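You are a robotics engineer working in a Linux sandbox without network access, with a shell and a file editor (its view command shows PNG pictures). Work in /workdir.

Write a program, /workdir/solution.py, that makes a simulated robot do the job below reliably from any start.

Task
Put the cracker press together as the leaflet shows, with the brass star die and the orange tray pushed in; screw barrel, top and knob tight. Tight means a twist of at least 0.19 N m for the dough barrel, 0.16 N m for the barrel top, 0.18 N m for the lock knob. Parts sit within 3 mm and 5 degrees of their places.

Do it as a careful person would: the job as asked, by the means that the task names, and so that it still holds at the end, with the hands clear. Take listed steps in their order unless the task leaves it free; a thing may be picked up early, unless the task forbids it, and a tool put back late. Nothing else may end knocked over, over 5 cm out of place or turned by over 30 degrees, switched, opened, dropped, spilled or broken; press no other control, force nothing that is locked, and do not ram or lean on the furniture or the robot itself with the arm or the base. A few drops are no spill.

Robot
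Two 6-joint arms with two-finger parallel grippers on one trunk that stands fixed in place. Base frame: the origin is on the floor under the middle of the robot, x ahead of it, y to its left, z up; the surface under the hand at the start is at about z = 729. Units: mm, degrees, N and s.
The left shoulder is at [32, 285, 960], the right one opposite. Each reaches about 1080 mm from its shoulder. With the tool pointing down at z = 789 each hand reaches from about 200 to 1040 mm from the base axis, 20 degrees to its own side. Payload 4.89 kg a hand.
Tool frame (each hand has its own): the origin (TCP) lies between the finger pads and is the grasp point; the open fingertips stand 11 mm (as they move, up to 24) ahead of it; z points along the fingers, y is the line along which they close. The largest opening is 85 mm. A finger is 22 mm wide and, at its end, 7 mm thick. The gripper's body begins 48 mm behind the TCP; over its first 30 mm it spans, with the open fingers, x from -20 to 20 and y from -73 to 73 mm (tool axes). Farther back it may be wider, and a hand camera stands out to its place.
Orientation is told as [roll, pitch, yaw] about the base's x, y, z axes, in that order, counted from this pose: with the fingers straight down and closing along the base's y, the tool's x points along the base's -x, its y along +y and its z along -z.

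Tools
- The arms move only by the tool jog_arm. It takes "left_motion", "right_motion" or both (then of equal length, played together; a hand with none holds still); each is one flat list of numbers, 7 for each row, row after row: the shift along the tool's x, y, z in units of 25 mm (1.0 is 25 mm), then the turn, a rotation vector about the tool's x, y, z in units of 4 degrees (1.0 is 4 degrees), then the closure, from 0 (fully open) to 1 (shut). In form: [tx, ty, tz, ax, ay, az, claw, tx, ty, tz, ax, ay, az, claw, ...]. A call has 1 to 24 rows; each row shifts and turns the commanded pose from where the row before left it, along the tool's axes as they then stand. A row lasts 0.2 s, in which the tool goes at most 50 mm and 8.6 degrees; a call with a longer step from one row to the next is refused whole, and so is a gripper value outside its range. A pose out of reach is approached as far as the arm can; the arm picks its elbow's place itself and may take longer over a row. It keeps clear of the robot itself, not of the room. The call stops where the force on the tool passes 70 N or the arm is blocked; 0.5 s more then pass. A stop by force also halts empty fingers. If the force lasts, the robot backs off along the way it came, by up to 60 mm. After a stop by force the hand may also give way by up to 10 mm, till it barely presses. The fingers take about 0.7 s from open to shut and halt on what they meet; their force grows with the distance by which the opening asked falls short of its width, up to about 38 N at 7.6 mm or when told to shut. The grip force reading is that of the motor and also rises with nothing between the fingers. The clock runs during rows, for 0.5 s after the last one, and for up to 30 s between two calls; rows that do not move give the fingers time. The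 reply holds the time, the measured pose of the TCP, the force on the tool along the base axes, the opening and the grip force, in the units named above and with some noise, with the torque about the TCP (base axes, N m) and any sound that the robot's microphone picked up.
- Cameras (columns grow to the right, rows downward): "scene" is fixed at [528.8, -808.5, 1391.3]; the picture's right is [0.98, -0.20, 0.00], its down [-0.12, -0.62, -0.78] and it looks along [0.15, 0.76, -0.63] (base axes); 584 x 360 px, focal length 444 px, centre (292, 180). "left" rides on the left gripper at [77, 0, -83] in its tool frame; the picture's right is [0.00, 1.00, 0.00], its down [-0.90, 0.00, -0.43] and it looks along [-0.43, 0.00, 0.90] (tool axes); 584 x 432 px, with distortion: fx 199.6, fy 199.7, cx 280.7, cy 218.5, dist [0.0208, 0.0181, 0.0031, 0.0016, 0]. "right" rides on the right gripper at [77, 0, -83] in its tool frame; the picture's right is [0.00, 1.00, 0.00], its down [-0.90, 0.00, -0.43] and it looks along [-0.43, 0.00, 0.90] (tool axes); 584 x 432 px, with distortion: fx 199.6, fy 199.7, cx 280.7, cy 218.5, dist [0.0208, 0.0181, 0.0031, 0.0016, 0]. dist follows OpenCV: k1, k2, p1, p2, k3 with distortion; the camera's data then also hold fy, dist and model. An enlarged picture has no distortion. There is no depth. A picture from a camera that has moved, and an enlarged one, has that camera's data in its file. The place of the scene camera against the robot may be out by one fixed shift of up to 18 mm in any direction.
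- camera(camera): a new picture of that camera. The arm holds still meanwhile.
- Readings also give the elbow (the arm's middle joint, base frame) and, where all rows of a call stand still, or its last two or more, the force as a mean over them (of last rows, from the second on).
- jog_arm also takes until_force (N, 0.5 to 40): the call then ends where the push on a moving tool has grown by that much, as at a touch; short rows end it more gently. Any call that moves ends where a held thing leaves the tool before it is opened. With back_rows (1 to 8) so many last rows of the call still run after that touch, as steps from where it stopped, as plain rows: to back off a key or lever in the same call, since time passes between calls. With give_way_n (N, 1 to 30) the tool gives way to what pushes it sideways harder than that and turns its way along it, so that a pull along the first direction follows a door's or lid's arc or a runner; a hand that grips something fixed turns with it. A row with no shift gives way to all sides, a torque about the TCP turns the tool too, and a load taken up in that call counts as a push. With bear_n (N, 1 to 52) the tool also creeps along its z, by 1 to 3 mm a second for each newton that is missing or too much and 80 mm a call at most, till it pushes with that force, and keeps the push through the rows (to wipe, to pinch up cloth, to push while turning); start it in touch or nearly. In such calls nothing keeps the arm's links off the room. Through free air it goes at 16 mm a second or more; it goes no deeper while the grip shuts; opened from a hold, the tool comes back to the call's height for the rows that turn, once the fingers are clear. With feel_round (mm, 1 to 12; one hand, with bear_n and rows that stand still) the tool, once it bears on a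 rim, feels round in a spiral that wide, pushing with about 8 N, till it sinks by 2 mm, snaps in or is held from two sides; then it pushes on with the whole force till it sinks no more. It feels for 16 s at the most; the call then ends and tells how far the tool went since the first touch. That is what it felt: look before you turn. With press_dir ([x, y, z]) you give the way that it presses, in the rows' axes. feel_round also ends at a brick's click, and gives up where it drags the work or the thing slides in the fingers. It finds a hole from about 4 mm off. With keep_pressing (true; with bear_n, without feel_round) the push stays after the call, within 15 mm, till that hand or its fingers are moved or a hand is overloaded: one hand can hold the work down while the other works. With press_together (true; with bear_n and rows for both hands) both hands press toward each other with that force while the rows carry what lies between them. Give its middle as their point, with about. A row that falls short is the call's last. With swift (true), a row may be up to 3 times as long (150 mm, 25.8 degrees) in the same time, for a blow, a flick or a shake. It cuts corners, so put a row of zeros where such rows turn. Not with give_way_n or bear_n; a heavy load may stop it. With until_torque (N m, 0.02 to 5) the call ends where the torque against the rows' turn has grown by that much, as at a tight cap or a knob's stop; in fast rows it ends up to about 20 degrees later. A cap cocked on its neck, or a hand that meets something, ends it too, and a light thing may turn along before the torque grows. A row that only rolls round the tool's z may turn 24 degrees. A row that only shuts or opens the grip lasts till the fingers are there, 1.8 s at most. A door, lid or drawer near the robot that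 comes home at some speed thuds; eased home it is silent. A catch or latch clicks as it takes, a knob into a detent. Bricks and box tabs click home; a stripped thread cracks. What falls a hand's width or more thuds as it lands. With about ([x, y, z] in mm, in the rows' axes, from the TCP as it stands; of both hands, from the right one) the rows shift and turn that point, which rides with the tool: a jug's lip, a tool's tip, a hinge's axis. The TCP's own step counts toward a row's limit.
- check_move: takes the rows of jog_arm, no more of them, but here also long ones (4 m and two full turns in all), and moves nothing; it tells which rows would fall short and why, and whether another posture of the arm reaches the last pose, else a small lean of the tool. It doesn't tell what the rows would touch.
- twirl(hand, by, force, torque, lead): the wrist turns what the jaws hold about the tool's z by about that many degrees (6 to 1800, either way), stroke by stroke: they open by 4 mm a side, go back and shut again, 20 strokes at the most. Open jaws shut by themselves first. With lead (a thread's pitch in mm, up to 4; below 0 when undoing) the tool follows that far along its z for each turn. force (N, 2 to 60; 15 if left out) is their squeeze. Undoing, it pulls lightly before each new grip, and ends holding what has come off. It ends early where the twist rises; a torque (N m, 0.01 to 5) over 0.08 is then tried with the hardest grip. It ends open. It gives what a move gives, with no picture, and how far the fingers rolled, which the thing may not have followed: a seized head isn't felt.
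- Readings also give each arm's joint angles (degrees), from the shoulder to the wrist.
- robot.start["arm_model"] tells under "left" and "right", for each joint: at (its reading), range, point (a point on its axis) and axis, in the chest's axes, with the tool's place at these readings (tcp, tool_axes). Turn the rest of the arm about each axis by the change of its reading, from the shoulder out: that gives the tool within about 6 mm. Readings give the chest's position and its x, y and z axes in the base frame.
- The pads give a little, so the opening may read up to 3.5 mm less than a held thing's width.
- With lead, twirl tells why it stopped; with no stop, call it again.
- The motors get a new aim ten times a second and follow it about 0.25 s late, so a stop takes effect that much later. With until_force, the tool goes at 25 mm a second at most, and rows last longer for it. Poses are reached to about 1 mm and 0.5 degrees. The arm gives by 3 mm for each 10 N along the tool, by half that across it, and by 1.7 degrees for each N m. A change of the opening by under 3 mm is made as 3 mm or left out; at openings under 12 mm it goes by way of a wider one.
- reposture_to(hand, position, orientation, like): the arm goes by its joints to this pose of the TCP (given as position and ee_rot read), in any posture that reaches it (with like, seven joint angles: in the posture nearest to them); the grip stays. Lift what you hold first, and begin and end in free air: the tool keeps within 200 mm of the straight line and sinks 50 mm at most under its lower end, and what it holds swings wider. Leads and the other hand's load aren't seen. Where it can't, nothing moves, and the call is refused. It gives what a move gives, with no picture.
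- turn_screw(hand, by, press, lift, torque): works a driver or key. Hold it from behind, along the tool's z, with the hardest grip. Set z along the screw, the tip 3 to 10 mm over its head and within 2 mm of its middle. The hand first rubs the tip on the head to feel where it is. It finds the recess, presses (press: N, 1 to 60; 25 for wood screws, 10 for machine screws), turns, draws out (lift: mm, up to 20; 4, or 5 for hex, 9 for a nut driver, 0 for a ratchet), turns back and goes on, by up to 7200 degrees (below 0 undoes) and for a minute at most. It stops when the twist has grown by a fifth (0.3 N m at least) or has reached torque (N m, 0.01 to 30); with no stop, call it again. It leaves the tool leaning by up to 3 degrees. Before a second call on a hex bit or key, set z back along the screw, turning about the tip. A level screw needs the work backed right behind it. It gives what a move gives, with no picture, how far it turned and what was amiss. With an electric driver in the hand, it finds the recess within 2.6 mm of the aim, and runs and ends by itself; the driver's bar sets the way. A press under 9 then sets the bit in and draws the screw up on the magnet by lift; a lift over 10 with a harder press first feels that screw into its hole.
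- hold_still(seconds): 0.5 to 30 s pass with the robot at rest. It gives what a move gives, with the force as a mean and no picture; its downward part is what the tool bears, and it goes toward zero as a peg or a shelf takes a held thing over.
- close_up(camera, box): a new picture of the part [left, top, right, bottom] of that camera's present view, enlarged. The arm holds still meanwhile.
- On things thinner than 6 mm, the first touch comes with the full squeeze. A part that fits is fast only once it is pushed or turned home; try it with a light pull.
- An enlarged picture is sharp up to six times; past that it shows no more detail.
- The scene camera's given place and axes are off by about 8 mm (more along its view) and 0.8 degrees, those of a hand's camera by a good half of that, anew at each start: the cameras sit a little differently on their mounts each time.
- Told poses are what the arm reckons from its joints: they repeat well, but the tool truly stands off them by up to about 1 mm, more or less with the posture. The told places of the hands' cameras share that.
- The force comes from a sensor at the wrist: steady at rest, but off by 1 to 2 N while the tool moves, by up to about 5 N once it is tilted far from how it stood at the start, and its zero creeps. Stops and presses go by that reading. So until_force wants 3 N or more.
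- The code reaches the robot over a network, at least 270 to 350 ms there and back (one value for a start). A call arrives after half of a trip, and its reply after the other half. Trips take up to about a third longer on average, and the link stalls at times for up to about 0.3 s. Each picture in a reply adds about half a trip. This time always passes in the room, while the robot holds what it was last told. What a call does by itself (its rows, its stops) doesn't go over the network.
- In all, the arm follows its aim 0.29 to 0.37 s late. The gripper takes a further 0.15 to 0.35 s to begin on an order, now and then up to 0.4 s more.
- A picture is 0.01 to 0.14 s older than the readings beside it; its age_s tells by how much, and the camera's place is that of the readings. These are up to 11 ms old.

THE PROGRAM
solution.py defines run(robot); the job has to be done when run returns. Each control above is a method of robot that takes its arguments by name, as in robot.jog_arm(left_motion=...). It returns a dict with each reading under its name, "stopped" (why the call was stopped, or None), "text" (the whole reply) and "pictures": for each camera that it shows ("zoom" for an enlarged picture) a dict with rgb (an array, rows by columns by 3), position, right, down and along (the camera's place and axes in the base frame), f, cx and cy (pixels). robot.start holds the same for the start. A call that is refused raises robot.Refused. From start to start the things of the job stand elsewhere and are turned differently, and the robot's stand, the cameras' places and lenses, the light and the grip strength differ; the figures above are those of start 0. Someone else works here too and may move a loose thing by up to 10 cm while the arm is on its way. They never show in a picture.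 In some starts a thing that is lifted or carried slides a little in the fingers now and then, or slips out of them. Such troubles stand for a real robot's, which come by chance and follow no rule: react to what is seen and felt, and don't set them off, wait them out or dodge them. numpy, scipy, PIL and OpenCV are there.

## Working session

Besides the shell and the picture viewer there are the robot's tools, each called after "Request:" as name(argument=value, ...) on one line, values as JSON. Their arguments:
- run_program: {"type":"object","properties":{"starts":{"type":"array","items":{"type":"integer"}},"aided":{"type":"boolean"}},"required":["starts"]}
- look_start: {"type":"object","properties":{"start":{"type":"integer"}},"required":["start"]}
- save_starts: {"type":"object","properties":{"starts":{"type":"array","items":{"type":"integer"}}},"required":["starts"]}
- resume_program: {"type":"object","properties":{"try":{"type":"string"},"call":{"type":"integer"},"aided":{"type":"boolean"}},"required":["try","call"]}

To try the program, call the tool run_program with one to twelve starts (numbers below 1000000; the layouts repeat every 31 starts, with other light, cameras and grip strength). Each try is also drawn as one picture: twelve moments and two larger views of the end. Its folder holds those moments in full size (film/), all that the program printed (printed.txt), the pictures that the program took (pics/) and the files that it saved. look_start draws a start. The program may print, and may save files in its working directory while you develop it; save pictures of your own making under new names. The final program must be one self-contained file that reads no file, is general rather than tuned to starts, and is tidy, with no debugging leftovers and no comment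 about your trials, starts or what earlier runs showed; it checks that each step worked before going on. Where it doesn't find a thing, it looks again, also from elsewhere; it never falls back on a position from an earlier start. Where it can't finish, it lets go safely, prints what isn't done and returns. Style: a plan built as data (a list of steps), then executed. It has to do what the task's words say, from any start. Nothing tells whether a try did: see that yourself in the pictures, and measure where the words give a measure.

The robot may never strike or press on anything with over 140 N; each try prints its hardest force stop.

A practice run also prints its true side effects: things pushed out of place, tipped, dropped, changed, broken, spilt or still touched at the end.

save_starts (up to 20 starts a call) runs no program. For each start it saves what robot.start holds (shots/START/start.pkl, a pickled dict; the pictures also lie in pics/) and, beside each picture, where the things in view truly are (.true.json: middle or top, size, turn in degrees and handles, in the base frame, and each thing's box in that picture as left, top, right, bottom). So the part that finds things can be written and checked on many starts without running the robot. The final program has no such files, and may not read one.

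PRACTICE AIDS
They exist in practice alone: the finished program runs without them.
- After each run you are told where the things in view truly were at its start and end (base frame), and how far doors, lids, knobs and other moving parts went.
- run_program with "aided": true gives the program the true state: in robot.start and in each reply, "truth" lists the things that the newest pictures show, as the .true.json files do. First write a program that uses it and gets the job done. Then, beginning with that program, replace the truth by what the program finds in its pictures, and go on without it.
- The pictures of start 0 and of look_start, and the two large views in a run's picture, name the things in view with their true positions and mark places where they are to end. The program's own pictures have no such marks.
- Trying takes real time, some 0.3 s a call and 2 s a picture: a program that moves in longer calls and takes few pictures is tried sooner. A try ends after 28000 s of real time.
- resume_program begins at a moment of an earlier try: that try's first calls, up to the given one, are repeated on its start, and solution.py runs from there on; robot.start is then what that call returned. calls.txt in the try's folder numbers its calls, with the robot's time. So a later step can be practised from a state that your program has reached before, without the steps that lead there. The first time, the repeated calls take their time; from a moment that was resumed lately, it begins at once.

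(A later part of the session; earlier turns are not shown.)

```bash
cd /workdir && cat src/05*.py src/06*.py
```

```text
# ------------------------------------------------------------------ vision

# How far a fit may take a pose: along x, y and z, and round them; for a carried thing, in its carrier's axes.
FREE = (20, 20, 20, 25, 25, 25)
LEVEL = (20, 20, 20, 0.01, 0.01, 25)
FLAT = (20, 20, 0.01, 0.01, 0.01, 25)
SHIFTING = (3, 3, 3, 0.01, 0.01, 0.01)
FIXED = (0.01,) * 6
SETTLED = (20, 20, 20, 0.3, 0.3, 1)
HELD = (4, 4, 4, 0.5, 1.5, 0.5)
SLIDING = (20, 4, 20, 0.5, 25, 0.5)


def sample(image, spots):
    """The image at an array of (column, row) spots."""
    spots = np.asarray(spots, np.float32)
    flat = np.resize(spots, (spots.size // 2000 + 1, 1000, 2))
    values = cv2.remap(image, flat, None, cv2.INTER_LINEAR, borderMode=cv2.BORDER_REPLICATE)
    return values.reshape(-1, 3)[:spots.size // 2].reshape(*spots.shape[:-1], 3)


class View:
    """An undistorted picture from a hand's camera."""

    def __init__(self, picture, arm):
        self.arm = arm
        self.f, self.centre = picture["f"], np.array([picture["cx"], picture["cy"]]) - 0.5
        self.told = shift(picture["position"])
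        self.told[:3, :3] = Rotation.from_matrix(np.c_[picture["right"], picture["down"], picture["along"]]).as_matrix()
        r, g, b = cv2.split(np.log(cv2.GaussianBlur(np.asarray(picture["rgb"], np.float32), (0, 0), 0.9) + 8))
        self.tones = cv2.merge([(r + g + b) / 3, r - g, b - g])
        self.size = np.array(r.shape[::-1])
        self.faint = max(0.008, 2 * np.median(np.linalg.norm(np.diff(self.tones[::9], axis=1), axis=2)))
        arms = [a.spheres(a.pose[None]) for a in arm.cell.arms]
        arms = np.vstack([np.c_[centres[0], radii + 1.5] for centres, radii in arms])
        self.arms = arms[carry(inverse(self.told), arms[:, :3])[:, 2] > arms[:, 3]]
        self.doubt = 0.6
        self.adjust(np.zeros(2))

    def adjust(self, drift):
        """Set the camera's pose from its mount and from how far this one picture is taken to be off sideways."""
        self.camera = self.told @ nudge(self.arm.mount) @ shift(*drift, 0)

    def anchor(self):
        """Keep the camera where the latest fit has put it."""
        self.told, self.doubt = self.camera @ inverse(nudge(self.arm.mount)), 0.05

    def scale(self, point):
        """Pixels to the mm at a point."""
        return self.f / max(carry(inverse(self.camera), point)[2], 20)

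    def project(self, points):
        local = carry(inverse(self.camera), points)
        return local[..., :2] / np.maximum(local[..., 2:], 1) * self.f + self.centre

    def frames(self, spots, margin=-3):
        return ((spots > -margin) & (spots < self.size + margin - 1)).all(-1)

    def shows(self, points, thing=None):
        """Which points are in the picture and hidden neither by an arm nor by any other thing."""
        shown = self.frames(self.project(points))
        eye, points = place(self.camera), points[shown]
        rays, centres = unit(points - eye), self.arms[:, :3] - eye
        along = rays @ centres.T
        nearest = np.minimum(along, np.linalg.norm(points - eye, axis=1)[:, None])
        clear = ((centres ** 2).sum(1) + nearest * (nearest - 2 * along) > self.arms[:, 3] ** 2).all(1)
        for other in self.arm.cell.things.values():
            if other is not thing and other.pose is not None and other.shape is not BOARD:
                near = clear & (np.linalg.norm(np.cross(rays, other.middle - eye), axis=1) < other.shape.radius)
                if near.any():
                    local = carry(inverse(other.pose), np.vstack([eye, points[near]]))
                    clear[near] = ~other.shape.crossed(local[1:], local[0] - local[1:], -1.2)
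        shown[shown] = clear
        return shown

    def likeness(self, name, tones, lights=(1,)):
        """How much tones look like a thing in any of some lights, from 0 to 1."""
        mean, spread = np.array(TINTS[name])
        misfits = [((((tones - self.arm.cast) / light - mean) / spread) ** 2).sum(-1) for light in lights]
        return np.exp(-0.5 * np.min(misfits, 0))

    def ridges(self, slack):
        """For eight directions, a map of how clear an edge runs that way within slack pixels."""
        small = cv2.resize(self.tones, None, fx=2 / slack, fy=2 / slack, interpolation=cv2.INTER_AREA)
        down, right = np.gradient(small, axis=(0, 1))
        xx, xy, yy = [cv2.transform(a * b, np.ones((1, 3))) for a, b in ((right, right), (right, down), (down, down))]
        power = xx + yy + 1e-9
        maps = []
        for angle in np.radians(np.arange(0, 180, 22.5, dtype=np.float32)):
            c, s = np.cos(angle), np.sin(angle)
            clear = np.maximum(4 * (s * s * xx - 2 * s * c * xy + c * c * yy) - 3 * power, 0) / (power + 0.035 ** 2)
            maps.append(cv2.blur(cv2.dilate(clear, np.ones((3, 3), np.uint8)), (3, 3)))
        return np.array(maps)


class Tracing:
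    """The edges of a thing that one view would show, and the edges that the picture has near them."""

    def __init__(self, view, thing, pose):
        self.view, self.thing = view, thing
        shape = thing.shape
        index, out = shape.seen_from(carry(inverse(pose), place(view.camera)))
        weights = shape.share[index] * np.where(out.any(1), 1, 0.5)
        shown = view.shows(carry(pose, shape.points[index]), thing)
        self.points, self.tangents, self.out = shape.points[index[shown]], shape.tangents[index[shown]], out[shown]
        self.weights = weights[shown] / weights.sum()
        self.rim = self.out.any(1)
        self.scale = view.scale(carry(pose, self.points.mean(0))) if shown.any() else 1
        self.sigma = np.hypot(0.8, 0.3 * self.scale)

    def measure(self, pose, reach):
        """Find the four likeliest edges within reach mm across each sample, and how the samples move with the pose."""
        view, points = self.view, carry(pose, self.points)
        spots = view.project(points)
        along = unit(view.project(carry(pose, self.points + 0.1 * self.tangents)) - spots)
        across = along[:, ::-1] * (-1, 1)
        across[((view.project(carry(pose, self.points + self.out)) - spots) * across).sum(1) < 0] *= -1
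        span = int(np.clip(reach * self.scale, 3, 50)) + 3
        lines = spots[:, None] + np.arange(-span, span + 1)[:, None] * across[:, None]
        aside = np.clip(0.6 * self.scale, 1.3, 4)
        strips = sample(view.tones, [lines + k * aside * along[:, None] for k in (-1, 0, 1)])
        tones = strips.mean(0)
        slope = np.linalg.norm(np.diff(tones, axis=1), axis=2)
        skew = (strips[2] - strips[0]) / (2 * aside)
        peak, skew = slope[:, 2:-2], ((skew[:, 2:-3] + skew[:, 3:-2]) ** 2).sum(2)
        clear = (peak >= slope[:, 1:-3]) * (peak > slope[:, 3:-1]) * peak ** 2 / (peak ** 2 + skew + view.faint ** 2)
        rise = np.diff(np.log(slope + 1e-4) + (tones[:, 1:, 0] + tones[:, :-1, 0]) / 2, axis=1)
        before, after = rise[:, 1:-2], rise[:, 2:-1]
        fraction = np.clip((before + after) / np.maximum(before - after, 0.05) / 2, -1.5, 1.5)
        offsets = np.arange(2.5 - span, span - 2) + fraction
        like = np.sqrt(view.likeness(self.thing.name, tones, (1, SHADE)))
        apt = np.where(self.rim[:, None], (0.15 + like[:, :-5]) * (1 - 0.6 * like[:, 5:]), 0.6) * clear * peak ** 0.3
        best = np.argsort(-apt, axis=1)[:, :4]
        self.offsets, self.clear, self.apt = (np.take_along_axis(a, best, 1) for a in (offsets, clear, apt))
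        self.inner, self.across = like[:, span - 3], across
        local = carry(inverse(view.camera), points)
        pull = np.c_[across, -(across * local[:, :2]).sum(1) / local[:, 2]] * view.f / local[:, 2:]
        self.by_camera = -np.c_[pull, np.radians(np.cross(local, pull))]
        pull = pull @ view.camera[:3, :3].T
        self.by_pose = np.c_[pull, np.radians(np.cross(points - carry(pose, self.thing.shape.middle), pull))]

    def targets(self, expected, reach):
        """Where each sample's edge likely lies, given where it is expected, and the weight that this deserves."""
        sigma = max(self.sigma, 0.5 * reach * self.scale)
        odds = self.apt * np.exp(-0.5 * ((self.offsets - expected[:, None]) / sigma) ** 2) + 1e-12
        total = odds.sum(1)
        return (odds * self.offsets).sum(1) / total, 20 * self.weights * total / (total + 0.1) / (self.sigma * sigma)

    def agreement(self):
        """The shares of the edges that are found in place, and of the outline that has the thing's colour."""
        found = (self.clear * np.exp(-0.25 * (self.offsets / self.sigma) ** 2)).max(1)
        weights = self.weights / ((self.across @ self.across.T) ** 4 @ self.weights + 0.05)
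        return np.average(found, weights=weights), np.average(self.inner, weights=weights * self.rim + 1e-9)


def trace(thing, pose, views):
    middle = carry(pose, thing.shape.middle)
    tracings = [Tracing(view, thing, pose) for view in views
                if view.frames(view.project(middle), thing.shape.radius * view.scale(middle))]
    return [tracing for tracing in tracings if tracing.weights.sum() > 0.1]


def fit(thing, pose, views, leeway=FREE, reach=6.0, whole=0.25, calibrate=()):
    """Draw a pose to the edges within reach in the views, and with it the camera mounts of the arms to calibrate.

    Returns the pose and how well the views bear it out, from 0 to 1; for full marks
    one of them has to show the share whole of the thing's edges.
    """
    arms = list(calibrate)
    leeway = np.concatenate([leeway, *[(3, 3, 6, 0.5, 0.5, 0.5)] * len(arms), *[[view.doubt] * 2 for view in views]])
    stiffness = np.diag(leeway ** -2.0)
    if thing.carrier:
        axes = np.kron(np.eye(2), thing.carrier.pose[:3, :3])
        stiffness[:6, :6] = axes @ stiffness[:6, :6] @ axes.T
    state = np.concatenate([np.zeros(6), *[arm.mount for arm in arms], np.zeros(2 * len(views))])
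    mounts, drifts = state[6:6 + 6 * len(arms)].reshape(-1, 6), state[6 + 6 * len(arms):].reshape(-1, 2)
    for k, reach in enumerate(np.geomspace(reach, 0.6, 7)):
        for view, drift in zip(views, drifts):
            view.adjust(drift)
        if k in (0, 2, 5):
            tracings = trace(thing, pose, views)
        for tracing in tracings:
            tracing.measure(pose, reach)
        slopes = [np.hstack([t.by_pose, *[t.by_camera * (arm is t.view.arm) for arm in arms],
                             *[t.by_camera[:, :2] * (view is t.view) for view in views]]) for t in tracings]
        step = np.zeros(len(state))
        for narrowing in (1, 0.9, 0.8, 0.7, 0.6):
            matrix, vector = stiffness.copy(), -stiffness @ state
            for tracing, slope in zip(tracings, slopes):
                targets, weights = tracing.targets(slope @ step, reach * narrowing)
                matrix += slope.T @ (slope * weights[:, None])
                vector += slope.T @ (targets * weights)
            step = np.linalg.solve(matrix, vector)
        state += step
        pose = nudge(step[:6], carry(pose, thing.shape.middle)) @ pose
        for arm, mount in zip(arms, mounts):
            arm.mount = mount.copy()
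    shares = np.array([tracing.weights.sum() for tracing in tracings])
    edges, colour = shares @ np.reshape([tracing.agreement() for tracing in tracings], (-1, 2)) / (shares.sum() + 0.02)
    return pose, edges * min(1, 0.2 + 1.6 * colour) * min(1, shares.max(initial=0) / whole)


def best_fit(thing, poses, views, leeway=FREE, reach=6.0, whole=0.25):
    """The best fit from several poses; in doubt the thing is taken to be upright."""
    fits = [fit(thing, pose, views, leeway, reach, whole) for pose in poses]
    return max(fits, key=lambda found: found[1] - 0.003 * np.sqrt(tilt(found[0])), default=(None, 0))


def twins(thing, pose):
    """A pose, and those that could be mistaken for it."""
    middle = thing.shape.middle
    poses = [pose]
    if 3 < tilt(pose) < 50:
        poses.append(swing(pose[:3, 2], Z, carry(pose, middle)) @ pose)
    if 180 in RESTS[thing.name]:
        poses.append(pose @ turn(X, 180, middle))
    if thing.name == "stand":
        poses.append(pose @ turn(Z, 180))
    if thing.name == "handle":
        poses += [pose @ turn(X, angle, middle) for angle in (-60, -30, 30, 60, 90)]
    if thing.name == "star die":
        poses += [pose @ turn(Z, angle) for angle in (-20, 20)]
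    return poses


def ground(cell, thing, low, high, pitch):
    """A grid of points between two corners of the table, each on what a thing would rest on there."""
    grid = np.moveaxis(np.mgrid[low[0]:high[0]:pitch, low[1]:high[1]:pitch, 0:1], 0, -1)[:, :, 0] + cell.table * Z
    levels = np.full(grid.shape[:2], BOARD.height / 2)
    for solid in cell.stand.shape.solids[:2] if thing.name in FITTINGS else ():
        top = solid.corners[:, 2].max()
        levels[solid.distance(carry(inverse(cell.stand.pose), grid + top * Z)) < 1] = top
    return grid + levels[..., None] * Z


def likely_spots(thing, views, grid, pitch):
    """The points of a grid where the views show a thing's colour and are not blank."""
    votes, voters = np.zeros((2, *grid.shape[:2]))
    window = (int(max(3, 1.5 * thing.shape.radius / pitch)),) * 2
    for view in views:
        spots = view.project(grid)
        tones, framed = sample(view.tones, spots), view.frames(spots)
        contrast = np.maximum(cv2.blur(tones ** 2, window) - cv2.blur(tones, window) ** 2, 0).sum(2)
        votes += framed * view.likeness(thing.name, tones) * np.minimum(contrast / 0.006, 1)
        voters += framed
    votes = ndimage.gaussian_filter(votes / (voters + 0.3), 0.5 * thing.shape.solids[0].corners[:, 1].std() / pitch)
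    likely = votes > 0.25 * votes.max()
    return grid[likely], votes[likely] / (votes.max() + 1e-9)


def outline_scores(view, ridges, shape, turns, spots):
    """For each spot of a shape's first solid and each turn about that, how much of its outline lies on edges."""
    points = shape.points - shape.solids[0].middle
    eyes = (place(view.camera) - spots.mean(0)) @ turns
    a, b = (eyes @ side.T > (points * side).sum(1) for side in (shape.left, shape.right))
    running = np.cumsum(shape.share * np.where(a != b, 1, 0.5 * (shape.sharp & a)), axis=1)
    index = np.array([np.searchsorted(row, row[-1] * np.arange(0.01, 1, 0.02)) for row in running])
    points, tangents = points[index] @ turns.swapaxes(1, 2), shape.tangents[index] @ turns.swapaxes(1, 2)
    along = view.project(points + spots.mean(0) + tangents) - view.project(points + spots.mean(0))
    way = np.round(np.arctan2(along[..., 1], along[..., 0]) * 8 / np.pi).astype(int) % 8
    local, origins = (np.float32(v @ view.camera[:3, :3]) for v in (points, spots - place(view.camera)))
    x, y, z = (local[..., k] + origins[:, k, None, None] for k in range(3))
    small = ridges.shape[2] / view.size[0]
    column, row = (np.clip(v / z * float(view.f * small) + float((c + 0.5) * small + 1), 0, n + 1).astype(np.int32)
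                   for v, c, n in zip((x, y), view.centre, ridges.shape[:0:-1]))
    return np.pad(ridges, ((0, 0), (1, 1), (1, 1)), constant_values=0.2)[way, row, column].mean(2)


def guesses(thing, views, low, high, pitch):
    """Rough poses of a thing that rests somewhere between two corners of the table, the likeliest first."""
    shape, cell = thing.shape, views[0].arm.cell
    anchor = shape.solids[0].middle
    ridges = functools.cache(lambda v: v.ridges(max(2, 0.8 * pitch * v.scale(np.r_[(low + high) / 2, cell.table]))))
    found = []
    for rest in RESTS[thing.name]:
        yaws = np.arange(0, 360 if rest % 180 else SYMMETRY[thing.name], np.clip(600 / shape.radius, 3, 20))
        if thing.name == "leaflet":
            yaws = yaws[np.abs(yaws - FACING_ROBOT) < 45]
        turns = np.array([turn(Z, yaw) @ turn(X, rest) for yaw in yaws])
        height = -carry(turns[0], shape.corners - anchor)[:, 2].min()
        spots, votes = likely_spots(thing, views, ground(cell, thing, low, high, pitch) + height * Z, pitch)
        patches = (spots[:, :2] - low) // 140 @ (1, 100)
        for patch in np.unique(patches):
            some = spots[patches == patch]
            nearest = sorted(views, key=lambda v: np.abs(v.project(some.mean(0)) / v.size - 0.5).max())[:3]
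            scores = np.mean([outline_scores(v, ridges(v), shape, turns[:, :3, :3], some) for v in nearest], 0)
            found += zip(scores.max(1) * votes[patches == patch] ** 0.2, some, turns[scores.argmax(1)])
    chosen = []
    for _, spot, turned in sorted(found, key=lambda guess: -guess[0])[:500]:
        pose = shift(spot) @ turned @ shift(-anchor)
        new = all(length(carry(pose - other, shape.middle)) > 2.5 * pitch
                  or angle_between(pose[:3, 2], other[:3, 2]) > 25 for other in chosen)
        if new and (shape is BOARD or cell.clearance(carry(pose, shape.skin), 0, [thing]) > -8):
            chosen.append(pose)
            yield pose


def search(thing, views, low, high, leeway=FREE):
    """The best pose of a thing between two corners of the table, and how well the views bear it out."""
    pitch = np.clip(thing.shape.radius / 10, 3, 8)
    for view in views:
        view.adjust(np.zeros(2))
    rough = guesses(thing, views, np.asarray(low, float), np.asarray(high, float), pitch)
    pose, _ = best_fit(thing, list(itertools.islice(rough, 6)), views, leeway, 1.6 * pitch, 0.7)
    return best_fit(thing, [] if pose is None else twins(thing, pose), views, leeway, 4, 0.7)


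# ----------------------------------------------------------------- finding

CREDIBLE = 0.45


def scan_table(arm, outward=0):
    """Pictures of an arm's half of the table, or of a stretch that far out from it."""
    arm.other.park()
    size = np.tile(arm.cell.lenses[arm.side]["rgb"].shape[1::-1], 2)
    views = []
    for x, y, lean in (640, 310, 14), (770, 260, 25), (770, 40, 25), (640, 90, 14):
        station = (x, -arm.inward * (y + outward), 1090) + arm.cell.chance.uniform(-15, 15, 3)
        arm.travel(pointing_down(station) @ turn(Y, -lean))
        views += [arm.enlarge(size * (left, 0, left + 0.55, 0.55)) for left in (0.035, 0.41)]
    return views


def look_round(arm, point, radius, distance, stations):
    """Pictures of a ball from stations of bearing, lean and wrist roll, never twice from quite the same places."""
    arm.other.park()
    views = []
    for bearing, lean, *roll in stations:
        bearing += arm.bearing(point) + arm.cell.chance.uniform(-12, 12)
        arm.face(point, slant(bearing, lean), distance, *roll)
        views.append(arm.photograph(point, radius))
    return views


def leeway_of(thing):
    return LEVEL if thing.shape is BOARD or thing.name in ("stand", "leaflet") else FREE


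def spot(thing, views, low, high):
    """Note where a thing is if the views show it between two corners of the table; tells whether they do."""
    pose, quality = search(thing, views, low, high, leeway_of(thing))
    if quality > 0.8 * CREDIBLE:
        thing.put(pose)
    return quality > 0.8 * CREDIBLE


def settle(cell, thing):
    """Bring a thing that is seen a little above or within its support to rest on it."""
    gap = cell.clearance(carry(thing.pose, thing.shape.points), 0, [thing])
    if abs(gap) < 4 and thing is not cell.stand:
        thing.put(shift(0, 0, -gap) @ thing.pose)


def front_of_boards(cell):
    return min(carry(board.pose, BOARD.corners)[:, 0].min() for board in cell.boards)


def work_area(cell):
    corners = np.vstack([carry(board.pose, BOARD.corners) for board in cell.boards])[:, :2]
    return corners.min(0) - 130, (place(cell.things["leaflet"].pose)[0] + 60, corners[:, 1].max() + 130)


def calibrate(cell, scans):
    """Measure on the stand how each camera sits on its hand, and on the table how it renders colours."""
    stand, views = cell.stand, list(scans)
    for arm in reversed(cell.arms):
        stations = (0, 12, -150), (70, 35, -75), (0, 45, 0), (-70, 35, 75), (0, 12, 150)
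        views += look_round(arm, stand.middle, 120, 300, stations)
    for reach in 10, 3:
        stand.put(fit(stand, stand.pose, views, LEVEL, reach, calibrate=cell.arms)[0])
    cell.table = stand.pose[2, 3]
    for arm in cell.arms:
        own = [view for view in views if view.arm is arm]
        tones = np.vstack([view.tones[::8, ::8].reshape(-1, 3) for view in own])
        arm.cast = (np.median(tones[own[0].likeness("table", tones) > 0.2], 0) - TINTS["table"][0]) * (0, 1, 1)
    if min(fit(stand, stand.pose, [view], FIXED, 2)[1] for view in views[len(scans):]) < 0.8 * CREDIBLE:
        raise Trouble("the views of the stand disagree")


def survey(cell):
    """Find everything on the table."""
    for arm in cell.arms:
        arm.mount, arm.cast = np.zeros(6), np.zeros(3)
    views = [view for arm in cell.arms for view in scan_table(arm)]
    for thing in cell.things.values():
        thing.put(None)
    if not spot(cell.stand, views, (520, -480), (1080, 600)):
        raise Trouble("the stand is not to be seen")
    y = cell.stand.middle[1]
    behind = np.array([1080, y, 860])
    rear = look_round(cell.nearest_arm(behind), behind, 350, 500, [(-25, 55), (0, 55), (25, 55)])
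    areas = {"left board": (views, (520, y), (1080, 640)), "right board": (views, (520, -520), (1080, y)),
             "leaflet": (rear, (940, y - 200), (1200, y + 200))}
    spot(cell.things["leaflet"], *areas["leaflet"])
    calibrate(cell, views)
    for name, area in areas.items():
        if not spot(cell.things[name], *area):
            raise Trouble(f"the {name} is not to be seen")
        settle(cell, cell.things[name])
    cell.left_wall = max(cell.left_wall, cell.things["left board"].middle[1] + 370)
    for thing in cell.things.values():
        if thing.pose is None:
            spot(thing, views, *work_area(cell))


def take_stock(cell):
    """Look the table over again for loose things that have been moved."""
    views = [view for arm in cell.arms for view in scan_table(arm)]
    for thing in cell.things.values():
        if thing.pose is None:
            spot(thing, views, *work_area(cell))
        elif not thing.carrier and fit(thing, thing.pose, views, SHIFTING, 4)[1] < 0.8 * CREDIBLE:
            spot(thing, views, thing.middle[:2] - 140, thing.middle[:2] + 140)


def pin_down(thing, views):
    """The best pose of a thing near where it is thought to be, and how well the views bear it out."""
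    leeway, poses = leeway_of(thing), twins(thing, thing.pose)
    if leeway is FREE:
        poses += itertools.islice(guesses(thing, views, thing.middle[:2] - 21, thing.middle[:2] + 22, 3), 6)
    pose, _ = best_fit(thing, poses, views, leeway, 5 + thing.shape.radius / 15)
    pose, quality = best_fit(thing, poses + twins(thing, pose), views, leeway, 2.5)
    upright = swing(pose[:3, 2], np.copysign(Z, pose[2, 2]), carry(pose, thing.shape.middle)) @ pose
    rival = fit(thing, upright, views, LEVEL, 2.5)
    return rival if abs(wrap(tilt(pose), 180)) < 8 and rival[1] > quality - 0.05 else (pose, quality)


def study(cell, thing):
    """Measure a thing from close by where it is thought to be; tells whether it is there."""
    if thing.pose is None:
        return False
    size = thing.shape.radius
    thing.views = look_round(cell.nearest_arm(thing.middle), thing.middle, size + 18, 190 + size, [(-55, 35), (55, 35)])
    pose, quality = pin_down(thing, thing.views)
    if quality > CREDIBLE:
        thing.put(pose)
    return quality > CREDIBLE


def seek_nearby(cell, thing):
    if thing.pose is None:
        return False
    point = np.r_[thing.middle[:2], cell.table]
    views = look_round(cell.nearest_arm(point), point, 170, 400, [(-70, 30), (0, 15), (70, 30)])
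    return spot(thing, views, point[:2] - 140, point[:2] + 140)


def seek_everywhere(cell, thing):
    return spot(thing, [view for arm in cell.arms for view in scan_table(arm)], *work_area(cell))


def seek_afar(cell, thing):
    low, high = work_area(cell)
    return spot(thing, scan_table(cell.arms[1], 380), low - (0, 380), (high[0], low[1]))


def locate(cell, thing):
    """Measure where a thing is now, looking farther and farther from where it last was."""
    searches = seek_nearby, seek_everywhere, seek_afar
    if not (study(cell, thing) or any(seek(cell, thing) and study(cell, thing) for seek in searches)):
        raise Trouble(f"the {thing.name} is not to be found")
```

```bash
cd /workdir && cat dev/mk.py dev/slips.py dev/lg; ls runs/055 runs/054
```

```text
# mk.py [run first_step] [last_step]
import sys,glob,pickle,base64
src=''.join(open(f).read() for f in sorted(glob.glob('/workdir/src/[01]*.py')))
a=sys.argv[1:]
if a==['final']: open('/workdir/solution.py','w').write(src); sys.exit()
extra=''
if a and a[-1].endswith('.py'): extra=open(a.pop()).read()
res=None;first=0
if len(a)>=2:
    first=int(a[1]); S=pickle.load(open(f'/workdir/runs/{a[0]}/dev.pkl','rb'))['states'][first]; import json; S['lens']={h:json.load(open(glob.glob(f'/workdir/runs/*_{a[0][4:]}/pics/000_{h}.json')[0])) for h in('left','right')}; res=base64.b64encode(pickle.dumps(S)); print('resume',a[0],'call',S['n']); a=a[2:]
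last=int(a[0])+1 if a else None
open('/workdir/solution.py','w').write(src+open('/workdir/dev/wrap.py').read()+f'RESUME={res!r}\nPLAN=PLAN[{first}:{last}]\n'+extra)
import glob,re,collections
out=collections.defaultdict(list); n=0; moved=collections.Counter()
for f in sorted(glob.glob('runs/*/log.txt')):
    T=open(f).read()
    if '== 10 set the knob' in T and '== 0 survey' in T and 'INJECT' not in T: n+=1
    L=T.split('\n')
    for i,l in enumerate(L):
        if l.startswith('!! the stand is no longer'): moved[L[i-1].split()[1]]+=1
        m=re.match(r'!! the (.*) slipped',l)
        if not m: continue
        v=lambda s:[float(x) for x in re.search(r'\[(.*?)\]',s).group(1).split()]
        try: p=v(L[i-1])
        except: continue
        nxt=next((x for x in L[i:] if re.search(r'#\d+ take '+m.group(1),x)),None)
        d=round(((v(nxt)[0]-p[0])**2+(v(nxt)[1]-p[1])**2)**.5) if nxt else 'LOST'+f[5:8]
        out[m.group(1)].append((round(p[2]),d))
print(n,moved)
for k,v in out.items(): print(k,sorted(v,key=lambda a:a[0]))
#!/bin/bash
# lg run step [from] [to]
awk -v s="$2" '/^== /{f=($2==s)} f' /workdir/runs/$1/log.txt | grep -v 'face.travel\|park.travel\|scan_table.travel\|take.grip\|regrip.grip\|regrip.spin\|regrip.glide\|take.travel\|let_go.glide' | sed 's/  */ /g; s/\[ /[/g; s/ \]/]/g; s/stopped in row//; s/(\(left\|right\) hand)//; s/the torque grew.*/TORQUE/; s/true //' | awk '!(/study/ && p==$3){print} {p=(/study/)?$3:""}' | cut -c1-${W:-170} | sed -n "${3:-1},${4:-400}p"ls: cannot access 'runs/055': No such file or directory
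ls: cannot access 'runs/054': No such file or directory
```

```bash
cd /workdir && ls runs | tail -22; python dev/slips.py; cat dev/wrap.py
```

```text
049_start5
050_start29
051_start28
052_start29
053_start10
053_start22
053_start26
053_start27
053_start28
053_start29
054_start217
054_start218
054_start219
054_start220
054_start221
054_start222
055_start223
055_start224
055_start225
055_start226
055_start228
055_start229
36 Counter({'take': 5, 'anchor_views': 2})
tray [(44, 59), (56, 42), (58, 39), (65, 41), (74, 41), (78, 40), (96, 41), (150, 28), (150, 90), (150, 44), (150, 73), (209, 33), (220, 41), (220, 33)]
barrel [(79, 6), (87, 56), (88, 10), (89, 3), (89, 22), (157, 'LOST030'), (157, 'LOST040'), (167, 313), (193, 18), (194, 16), (199, 72), (220, 30), (220, 'LOST040')]
plunger [(59, 9), (129, 26), (150, 16), (160, 8), (201, 51), (202, 78), (216, 44), (267, 28), (270, 66), (281, 34), (360, 93)]
star die [(57, 4), (61, 0), (73, 3), (74, 16), (74, 10), (78, 2), (81, 1), (84, 1), (88, 7), (91, 111), (151, 'LOST055'), (152, 30), (154, 21), (154, 77), (158, 16), (158, 38), (159, 16), (159, 29), (160, 84)]
handle [(73, 4), (75, 1), (77, 2), (85, 4), (86, 5), (150, 54), (150, 40), (156, 20), (193, 53), (236, 2), (245, 5), (253, 112), (290, 179), (311, 22)]
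top [(58, 0), (93, 70), (161, 64), (210, 31), (213, 9), (215, 19), (256, 'LOST040'), (290, 65), (290, 13)]
knob [(81, 103), (88, 19), (150, 'LOST049'), (150, 88), (180, 207), (183, 179), (184, 27), (205, 45), (246, 'LOST055'), (249, 'LOST054'), (290, 556)]

# ======== development wrapper
import pickle,time,base64,traceback,sys
np.set_printoptions(precision=1,suppress=True,linewidth=200)
TN={'stand':'press stand','tray':'catch tray','top':'barrel top','handle':'plunger handle','knob':'lock knob','barrel':'dough barrel','left board':'press parts board','right board':'press parts board','leaflet':'press leaflet'}
class Abort(Exception): pass
class D: limit=3200; most=3; troubles=0; n=0; f=open('log.txt','w'); truth={}; views=[]; states={}; cell=None; fits=[]
def L(*a): print(*a,file=D.f,flush=True)
def state(cell):
    ref=lambda c:None if c is None else getattr(c,'side',None) or c.name
    return dict(n=D.n,table=cell.table,wall=cell.left_wall,things={n:(t.offset,ref(t.carrier)) for n,t in cell.things.items()},arms=[dict(mount=a.mount,cast=a.cast,opening=a.opening,aim=a.aim) for a in cell.arms],reading={k:v for k,v in cell.reading.items() if k not in('pictures','truth','text')})
_call=Cell.call
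def call(self,control,**k):
    if self.reading['clock']-self.robot.start['clock']>D.limit or D.troubles>D.most: raise Abort
    r=_call(self,control,**k); D.n+=1
    for t in r.get('truth') or []:
        if 'centre' in t and 'board' not in t['name']: D.truth[t['name']]=dict(t,n=D.n)
    for h in('left','right'):
        if h+'_motion' in k:
            o={a:(round(b,2) if isinstance(b,float) else b) for a,b in k.items() if 'motion' not in a and a!='press_dir'}
            ex=[l for l in r['text'].split('\n') if not l.startswith(('left_','right_','chest','clock','left joints','right joints'))]
            ex=' '.join(ex).replace('the force on the tool changed by as much as was asked','TOUCH').split('; the commanded')[0]
            fr=[f.name for f in traceback.extract_stack(limit=7)[:-1] if f.name not in('play','inner')][-2:]
            p=np.array(r[h+'_position'])-(0,0,self.table)
            L(D.n,f"{r['clock']:.0f}s",h[0],'.'.join(fr),len(k[h+'_motion'])//7,p,np.array(r[h+'_ee_rot']),'F',np.array(r[h+'_ft_force']),'Tz',r[h+'_torque'][2],'w',r[h+'_width'],r[h+'_grasp_force'] if 'clasp' in fr else '',*o.values(),ex[:200])
    return r
Cell.call=call
_vi=View.__init__
def vi(self,picture,arm):
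    _vi(self,picture,arm); self.id=len(D.views); self.n=D.n
    D.views.append(dict(side=arm.side,state=state(arm.cell),truth=dict(D.truth),pic=dict(picture,rgb=cv2.imencode('.jpg',np.asarray(picture['rgb'])[...,::-1],[1,96,cv2.IMWRITE_JPEG_SAMPLING_FACTOR,cv2.IMWRITE_JPEG_SAMPLING_FACTOR_444])[1])))
View.__init__=vi
def tell(tag,thing,pose,q,views,args=None):
    if pose is None: return L('   #',tag,thing.name,'none')
    t=D.truth.get(TN.get(thing.name,thing.name)); m=carry(pose,thing.shape.middle); s=''
    if t and t['n']>=min(v.n for v in views): s=f"err {m-t['centre']} true tilt {t.get('tilt')} yaw {t.get('yaw')}"
    D.fits.append(dict(tag=tag,name=thing.name,pose=pose,q=q,views=[(v.id,v.camera) for v in views],args=args))
    L(f'   #{len(D.fits)-1}',tag,thing.name,f'q {q:.2f}',m-(0,0,D.cell.table),f'tilt {tilt(pose):.1f} yaw {heading(pose[:3,0]):.1f}',s)
def logged(f):
    def inner(thing,pose,views,*a,**k):
        r=f(thing,pose,views,*a,**k); c=sys._getframe(1).f_code.co_name
        if c not in('best_fit','search','<listcomp>'): tell(c,thing,*r,views,(pose,a))
        return r
    return inner
fit,best_fit=logged(fit),logged(best_fit)
_search=search
def search(thing,views,*a,**k):
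    r=_search(thing,views,*a,**k); tell('search',thing,*r,views); return r
_co=carry_out
def carry_out(cell,title,*a):
    D.cell=cell; i=[s[0] for s in PLAN0].index(title)
    if RESUME and not D.states:
        S=pickle.loads(base64.b64decode(RESUME)); D.n=S['n']; cell.lenses={h:dict(d,rgb=np.zeros((432,584,3))) for h,d in S['lens'].items()}; cell.table,cell.left_wall=S['table'],S['wall']
        for n,(o,c) in S['things'].items(): cell.things[n].offset=o; cell.things[n].carrier=cell.things[c] if c else None
        for arm,d in zip(cell.arms,S['arms']): arm.mount,arm.cast=d['mount'],d['cast']
    D.states[i]=state(cell); L('==',i,title,D.n,f'cpu {time.process_time():.0f}')
    try: return _co(cell,title,*a)
    finally: pickle.dump(dict(views=D.views,states=D.states,fits=D.fits),open('dev.pkl','wb'))
_fh=free_hands
def free_hands(cell):
    L('!!',sys.exc_info()[1]); D.troubles+=sys.exc_info()[1] is not None and not any(w in str(sys.exc_info()[1]) for w in('slipped','slid ','no longer')); _fh(cell)
_run=run
def run(robot):
    try: _run(robot)
    except Abort: print('ABORT')
PLAN0=PLAN
```

```bash
cd /workdir && for r in 055_start223 055_start225 054_start220; do echo "== $r"; grep -n -B7 -A3 'slipped' runs/$r/log.txt | sed 's/  */ /g' | cut -c1-210 | tail -36; done
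```

```text
== 055_start223
439-413 1072s r take.travel 8 [ 671.6 -408.7 84.2] [ 0. -14.9 84.2] F [-0.3 0.6 -0.2] Tz 0.01 w 40.3 
440- #131 take knob q 0.86 [ 673.3 -391.6 16.7] tilt 0.0 yaw -5.8 err [ 0.3 0.4 -0.1] true tilt 0 yaw -96.0
441- #132 take knob q 0.87 [ 673.3 -391.6 16.6] tilt 0.0 yaw -5.8 err [ 0.3 0.4 -0.2] true tilt 0 yaw -96.0
442-415 1076s r reach_for.glide 13 [ 672.7 -394.7 36.3] [ 0. -14.9 84.2] F [0.5 0.8 1.2] Tz 0.04 w 40.3 5 
443-416 1078s r clasp.grip 1 [ 672.7 -394.7 36.5] [ 0. -14.9 84.2] F [0.5 0.7 1.1] Tz 0.04 w 28.0 34.9 
444-417 1081s r pick_up.glide 12 [ 672.6 -395.6 86.8] [ 0. -14.9 84.2] F [0.2 0.6 0. ] Tz 0.0 w 28.0 
445-418 1087s r insert.travel 24 [ 722.2 -199.5 246.2] [ -0.4 -12. 27.5] F [-0.4 0.9 0. ] Tz -0.04 w 18.4 heard: thud stopped in row 24 (right hand): the held thing left the tool
446:!! the knob slipped out of the fingers
447-419 1088s r let_go.grip 1 [ 722.2 -199.6 246.1] [ -0.4 -12.1 27.5] F [-0.4 1. 0.1] Tz -0.04 w 31.2 heard: thud, thud
448-420 1091s r let_go.glide 8 [ 712.9 -204. 294.7] [ -0.3 -12.1 27.5] F [-0.3 0.6 -0.2] Tz -0.04 w 31.2 
449-421 1094s r park.travel 14 [ 430.1 -334.7 341.5] [-0.1 0. -0.1] F [0.7 0.4 0.2] Tz -0.01 w 31.2 
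== 055_start225
110-106 287s l take.travel 20 [851.3 455. 84.9] [-2. 10.5 2. ] F [0. 0.4 0.9] Tz 0.02 w 53.0 
111- #45 take star die q 0.92 [835.7 451.2 14. ] tilt 22.8 yaw 1.8 err [ 0.7 -0.8 0.7] true tilt 23 yaw -178.0
112- #46 take star die q 0.93 [835.7 451.3 13.8] tilt 22.8 yaw 1.8 err [ 0.7 -0.7 0.5] true tilt 23 yaw -178.0
113-108 291s l reach_for.glide 14 [842.1 452.8 35.2] [-2. 10.5 2.4] F [-0.3 0.4 0.8] Tz 0.05 w 53.0 5 
114-109 292s l clasp.grip 1 [842.2 452.7 35.2] [-2. 10.5 2.4] F [-0.1 0.2 1. ] Tz 0.04 w 40.1 16.2 
115-110 296s l pick_up.glide 12 [842. 452.5 84.9] [-2. 10.5 2.4] F [-0.6 0.3 -1.3] Tz 0.02 w 40.1 
116-111 297s l insert.travel 21 [842.3 451.3 151.2] [-2.4 10.3 1.9] F [-0.6 0. 0.4] Tz 0.01 w 31.3 stopped in row 5 (left hand): the held thing left the tool
117:!! the star die slipped out of the fingers
118-112 299s l let_go.grip 1 [842.3 451.2 151.2] [-2.4 10.4 1.9] F [-0.3 0.6 0. ] Tz 0.04 w 43.9 
119-113 301s l let_go.glide 8 [850.8 453.2 199.9] [-2.4 10.4 1.9] F [-0.2 0.5 0. ] Tz 0.02 w 43.9 
120-114 306s l park.travel 19 [430. 335. 345.2] [-0.2 0. 0. ] F [ 0.3 0.6 -0.2] Tz 0.03 w 43.9 
== 054_start220
472-444 1146s r take.travel 2 [ 798.5 -319.4 84.8] [ 0. -15.2 118.2] F [ 0.7 -0.3 1.4] Tz 0.05 w 40.5 
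473- #136 take knob q 0.51 [ 790.5 -304.3 16.8] tilt 0.0 yaw -1.7 err [-0.5 -0.3 0.9] true tilt 0 yaw -9.0
474- #137 take knob q 0.63 [ 790.5 -304.2 16.5] tilt 0.0 yaw -1.7 err [-0.5 -0.2 0.6] true tilt 0 yaw -9.0
475-446 1150s r reach_for.glide 14 [ 792. -307.7 37. ] [ -0.1 -15.2 118.2] F [ 0.8 -0.4 1.9] Tz 0.06 w 40.5 5 
476-447 1152s r clasp.grip 1 [ 791.6 -307.7 35.9] [ -0.1 -15.2 118.2] F [0.7 0. 2.1] Tz 0.07 w 27.6 19.2 
477-448 1155s r pick_up.glide 12 [ 792.2 -308.6 87.1] [ -0.1 -15.2 118.2] F [ 0.6 -0.3 1.2] Tz 0.05 w 27.6 
478-449 1158s r insert.travel 24 [ 791.6 -307.7 249.2] [ -0.1 -15.1 118.2] F [ 0.4 -0.1 1.3] Tz 0.04 w 18.4 heard: thud stopped in row 9 (right hand): the held thing left the tool
479:!! the knob slipped out of the fingers
480-450 1159s r let_go.grip 1 [ 791.7 -307.7 249. ] [ -0.1 -15.2 118.2] F [ 0.5 -0.1 1. ] Tz 0.05 w 31.5 heard: thud, thud
481-451 1162s r let_go.glide 8 [ 797.9 -319.1 297.3] [ -0.1 -15.2 118.2] F [0.6 0.3 1.3] Tz 0.04 w 31.5 
482-452 1168s r park.travel 24 [ 459.7 -333.1 338. ] [1.1 0.5 9.5] F [ 0.7 -0.7 1.3] Tz 0.03 w 31.5 
```

```bash
cd /workdir && cat dev/sim.py dev/ed.py
```

```text
# kinematic stand-in: python dev/sim.py first count
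exec(open('/workdir/dev/off.py').read())
import multiprocessing as mp, traceback, io
from scipy.optimize import minimize
LAY=[L for L in pickle.load(open('/workdir/tmp/layouts.pkl','rb')) if 'left board' in L and 'right board' in L]
PM,PS=float(os.environ.get('PM',0.12)),float(os.environ.get('PS',0.15)); V='V' in os.environ
COM={'plunger':45,'knob':9.5,'top':9,'barrel':45}
def rest(cell,p,xy,yaw,t,spin=0):
    com=np.array([0,0,COM.get(p.name,p.shape.middle[2])]); R0=turn(Z,yaw)@turn(X,t)@turn(Z,spin)@shift(-com); B=[inverse(b.pose) for b in cell.boards]
    pts=p.shape.points[::3]
    def pose(a):
        P=shift(*xy,0)@nudge(np.r_[0,0,0,a,1e-6])@R0; q=carry(P,pts); on=np.any([(np.abs(carry(b,q))[:,:2]<(100,140)).all(1) for b in B],0)
        P[2,3]+=(cell.table+8*on-q[:,2]).max(); return P
    r=minimize(lambda a:carry(pose(a),com)[2],np.zeros(2),method='Nelder-Mead',options=dict(initial_simplex=[(0,0),(3,0),(0,3)],xatol=.2,fatol=.05,maxfev=80))
    return pose(r.x)
def free(cell,p,pose,gap):
    pts=carry(pose,p.shape.points); 
    if pts[:,0].min()<cell.edge+10: return False
    return all(o.shape.distance(carry(inverse(o.pose),pts)).min()>gap and p.shape.distance(carry(inverse(pose)@o.pose,o.shape.points)).min()>gap for o in cell.obstacles([p]+([] if p is cell.stand else cell.boards)))
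class Robot:
    class Refused(Exception): pass
    def __init__(s):
        s.P={'left':pointing_down((430,335,1080)),'right':pointing_down((430,-335,1080))}; s.w={'left':85,'right':85}; s.hold={'left':0,'right':0}; s.t=0; s.notes=[]
        s.start=dict(s.reading(),pictures={})
    def reading(s,text='',stopped=None):
        r={'chest position':(0,0,960),'text':text,'stopped':stopped}
        for h,P in s.P.items():
            r[h+'_position']=place(P); r[h+'_ee_rot']=Rotation.from_matrix((P@turn(Y,180))[:3,:3]).as_euler('xyz',degrees=True); r[h+'_width']=max(s.w[h],s.hold[h]); r[h+'_torque']=(0,0,0)
        return r
    def jog_arm(s,left_motion=None,right_motion=None,**o):
        h='left' if left_motion else 'right'; rows=np.reshape(left_motion or right_motion,(-1,7)); arm=s.cell.arms[h=='right']; P=s.P[h]; Ps=[]
        for r in rows: P=P@nudge(r[:6]*(25,25,25,4,4,4)); Ps.append(P)
        Ps=np.array(Ps); s.w[h]=85*(1-rows[-1,6]); s.t+=.2*len(rows)+1
        if s.w[h]>s.hold[h]: s.hold[h]=0
        a,ra=arm.spheres(Ps); b,rb=arm.other.spheres(arm.other.pose[None]); m,n=ra>15,rb>15
        d=((cdist(a[:,m].reshape(-1,3),b[0,n])-rb[n]).min(1).reshape(len(Ps),-1)-ra[m]).min(1)
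        bad=(d<-8)|(arm.posture(Ps).stretch>0.997); where='.'.join([f.name for f in traceback.extract_stack(limit=7)[:-3]][-3:])
        if bad.any():
            k=bad.argmax(); s.notes.append(f'{"ARMS" if d[k]<-8 else "REACH"} {where}'); s.P[h]=Ps[k-1] if k else s.P[h]; return s.reading('out of reach')
        c=s.cell.clearance(a[:,ra>15][:,:-3],ra[ra>15][:-3]).min()
        if c<0 and a[...,1].max()+80<s.cell.left_wall: s.notes.append(f'HIT {c:.0f} {where}')
        s.P[h]=Ps[-1]; return s.reading(stopped='torque' if 'until_torque' in o and 'bear_n' in o else None)
class Dummy:
    def anchor(s): pass
Arm.photograph=Arm.enlarge=lambda *a:Dummy()
def fit(thing,pose,*a,**k): return pose,0.9
def best_fit(thing,poses,*a,**k): return poses[0],0.9
def pin_down(thing,views): return thing.pose,0.9
def take_stock(cell): pass
def lower(arm,goal): arm.glide(hand_for(arm.load,goal)); return True
def slide_in(arm,runway,goal): arm.glide(hand_for(arm.load,runway)); arm.glide(hand_for(arm.load,goal)); return True
Wrench.twist=lambda s,angle=0:0.5*(angle>0)
_clasp=Arm.clasp
def clasp(arm,thing,*a): arm.cell.robot.hold[arm.side]=a[0] if a else WIDTHS[thing.name]; _clasp(arm,thing,*a)
Arm.clasp=clasp
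_sd=set_down
def set_down(move):
    th=move.arm.load; cell=move.arm.cell; _sd(move); th.put(move.goal); cell.robot.notes.append(f'.down {th.name}')
    if 20<tilt(move.goal)%180<70 or 110<tilt(move.goal)<160: th.put(rest(cell,th,th.middle[:2],heading(move.goal[:3,0]),0))
_shove=shove
def shove(cell,th,*a):
    why=(th.name,round(tilt(th.pose)),round(cell.nearest_arm(th.middle).distance(th.middle)),min((round(o.shape.distance(carry(inverse(o.pose)@th.pose,th.shape.points)).min()),o.name) for o in cell.obstacles([th]+[b for b in cell.boards if b.shape.distance(carry(inverse(b.pose),th.middle)*(1,1,0)+4*Z)<0])))
    cell.robot.notes.append(f'shove {why}'); r=_shove(cell,th,*a)
    if r is not None: th.put(r)
    P=th.pose; m=carry(P,(0,0,COM.get(th.name,th.shape.middle[2])))[:2]+cell.rng.normal(0,3,2)
    if abs(tilt(P)-90)<30 and th.name in('barrel','plunger','handle'): th.put(rest(cell,th,m,heading(P[:3,2])+90,90))
    else: th.put(rest(cell,th,m,heading(P[:3,0]),180*(tilt(P)>110)))
_take=take
def take(move,th):
    cell=move.arm.cell if move.arm else None
    if cell and cell.rng.random()<PM:
        for _ in range(30):
            d=slant(cell.rng.uniform(0,360),90)*cell.rng.uniform(40,100); P=shift(d)@th.pose
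            if th is not cell.stand:
                lying=abs(tilt(P)-90)<30; P=rest(cell,th,(th.middle+d)[:2],heading(P[:3,2])+90 if lying else heading(P[:3,0]),90 if lying else 180*(tilt(P)>90))
            if free(cell,th,P,8): th.put(P); raise Trouble('.moved '+th.name)
    _take(move,th); cell.robot.notes.append(f'.take {th.name} {move.arm.side[0]}{move.cost:.0f}'+' skew'*(move.skew is not SQUARE)+' pinch'*int(move.width!=WIDTHS[th.name])) if move.cost>40 else 0
_pu=pick_up
FALL={'tray':(0,),'star die':(0,0,0,90),'barrel':(94,),'plunger':(97,97,0),'top':(0,0,90,180),'handle':(0,90),'knob':(0,90,180)}
def pick_up(move,th):
    m=th.middle; _pu(move,th); cell=move.arm.cell; g=cell.rng
    if g.random()<PS:
        move.arm.unload(); cell.robot.hold[move.arm.side]=0; t=g.choice(FALL[th.name])
        for _ in range(100):
            P=rest(cell,th,m[:2]+g.normal(0,40 if 80<t<100 and th.name!='handle' else 15,2),g.uniform(0,360),t)
            if free(cell,th,P,0): break
        th.put(P); raise Trouble(f'.slip {th.name} {t}')
_route=Arm.travel
def route(arm,goal):
    try: return _route(arm,goal)
    except Trouble as e:
        if 'free way' not in str(e): raise
        f=lambda p:f'{place(p).round()} z{p[:3,2]} r{arm.roll(p):.0f} s{arm.posture(p[None]).stretch[0]:.2f} c{arm.clearance(p[None])[0]:.0f}'
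        arm.cell.robot.notes.append('.'*(not V)+'NOWAY '+'.'.join(f.name for f in traceback.extract_stack(limit=5)[:-2])+f' {f(arm.aim)} > {f(goal)} wall {arm.cell.left_wall:.0f}'); raise
Arm.travel=route
def layout(seed):
    g=np.random.default_rng(seed); robot=Robot(); cell=robot.cell=Cell(robot); cell.rng=g; T=cell.things; U=g.uniform
    cell.table=U(722,740); F=shift(U(705,855),U(-120,220),cell.table)@turn(Z,g.normal(0,5))
    for n,s in(('left board',1),('right board',-1)): T[n].put(F@shift(U(-15,15),s*U(208,245),0)@turn(Z,-90+g.normal(0,5)))
    T['leaflet'].put(F@shift(U(195,270),U(-100,100),6)@turn(Z,-90+g.normal(0,4))@turn(X,60))
    cell.edge=min(carry(b.pose,BOARD.corners)[:,0].min() for b in cell.boards)-U(45,90); cell.left_wall=max(520,T['left board'].middle[1]+370)
    for _ in range(500):
        P=F@shift(U(-90,130),U(-25,25),0)@turn(Z,g.choice([-90,-90,0,90,180])+U(-22,22))@shift(0,20,0)
        if free(cell,cell.stand,P,3): break
    else: return layout(seed+100000)
    cell.stand.put(P)
    for n in('ribbon die','tray','star die','plunger','barrel','top','handle','knob'):
        b='left board' if n in('tray','star die','ribbon die','plunger') else 'right board'
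        while True:
            L=LAY[g.integers(len(LAY))]; xy=(T[b].middle+L[n][0]-L[b][0])[:2]+g.normal(0,12,2)
            P=rest(cell,T[n],xy,U(0,360),94 if n=='barrel' or n=='plunger' and g.random()<.2 else 0,U(0,360)*(n=='plunger'))
            if free(cell,T[n],P,15): T[n].put(P); break
    return cell
def stuck(seed):
    robot=Robot(); cell=robot.cell=Cell(robot); D=pickle.load(open(f'/workdir/tmp/sim/{seed}.pkl','rb')); cell.table,cell.left_wall,cell.edge,cell.rng=D['table'],D['wall'],D['edge'],np.random.default_rng(0)
    for n,(p,c) in D['things'].items(): cell.things[n].put(p,cell.stand if c else None)
    return cell
def draw(cell,seed,title):
    im=np.full((230,320,3),210,np.uint8); c=(cell.boards[0].middle+cell.boards[1].middle)/2; px=lambda p:np.int32(np.c_[160-(p[:,1]-c[1])/2.8,125-(p[:,0]-c[0])/2.8]*8)
    C={'stand':(40,120,40),'tray':(0,140,255),'top':(0,0,220),'star die':(0,200,200),'handle':(40,70,140),'knob':(0,0,0),'leaflet':(255,255,255),'barrel':(150,120,120),'plunger':(255,200,200),'ribbon die':(130,130,130)}
    for t in sorted(cell.things.values(),key=lambda t:(t.shape is not BOARD,t is not cell.stand)):
        for s in t.shape.solids:
            h=cv2.convexHull(px(carry(t.pose,s.corners))); cv2.fillConvexPoly(im,h,C.get(t.name,(120,170,200)),16,3); cv2.polylines(im,[h],True,(0,0,0),1,16,3)
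    for a in cell.arms: cv2.circle(im,tuple(int(v) for v in px(a.base[None])[0]),int(900/2.8*8),(255,0,0),1,16,3)
    cv2.putText(im,f'{seed} {title}',(3,224),0,.45,(0,0,0)); cv2.imwrite(f'/workdir/tmp/sim/{seed}.png',im)
def job(seed):
    cell=layout(seed); N=cell.robot.notes; t0=time.process_time()
    import builtins; globals()['print']=lambda s,*a:N.append(s.split(': ',1)[1]) if sys._getframe(1).f_code.co_name=='carry_out' else builtins.print(s,*a)
    try: left=list(itertools.dropwhile(lambda step:carry_out(cell,*step),PLAN[1:]))
    except Exception: left=[('CRASH '+traceback.format_exc()[-400:],)]
    del globals()['print']; job.cell=cell
    if left: draw(cell,seed,left[0][0]); pickle.dump(dict(table=cell.table,wall=cell.left_wall,edge=cell.edge,things={n:(t.pose,t.carrier is cell.stand) for n,t in cell.things.items()}),open(f'/workdir/tmp/sim/{seed}.pkl','wb'))
    return seed,left[0][0] if left else '',N,time.process_time()-t0
if __name__=='__main__':
    seeds=[int(s) for s in sys.argv[1].split(',') if s] if ',' in sys.argv[1] else range(int(sys.argv[1]),int(sys.argv[1])+int(sys.argv[2]))
    bad=[]; cpu=[]
    for seed,fail,N,t in mp.Pool(2).imap(job,seeds):
        n=[f'{k}'+(f' x{c}' if c>1 else '') for k,c in collections.Counter(x for x in N if V or x[0]!='.').items()]; bad+=[seed]*bool(fail); cpu.append(t)
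        if fail or n: print(seed,'FAIL '+fail if fail else 'ok','|','; '.join(n)[:2000 if V else 150],flush=True)
    if bad: grid([cv2.imread(f'/workdir/tmp/sim/{s}.png')[...,::-1] for s in bad[:16]],cols=4)
    print(len(bad),'of',len(seeds),'failed; cpu',np.mean(cpu).round(1),np.max(cpu).round())
import glob
def sub(f,a,b,n=1):
    f=f if '/' in f else glob.glob(f'/workdir/src/{f}*')[0]
    s=open(f).read(); assert a in s,(f,a); open(f,'w').write(s.replace(a,b,n))
def cut(f,a,b,new):
    f=f if '/' in f else glob.glob(f'/workdir/src/{f}*')[0]
    s=open(f).read(); i=s.index(a); j=s.index(b,i+1) if b else len(s); open(f,'w').write(s[:i]+new+s[j:])
```

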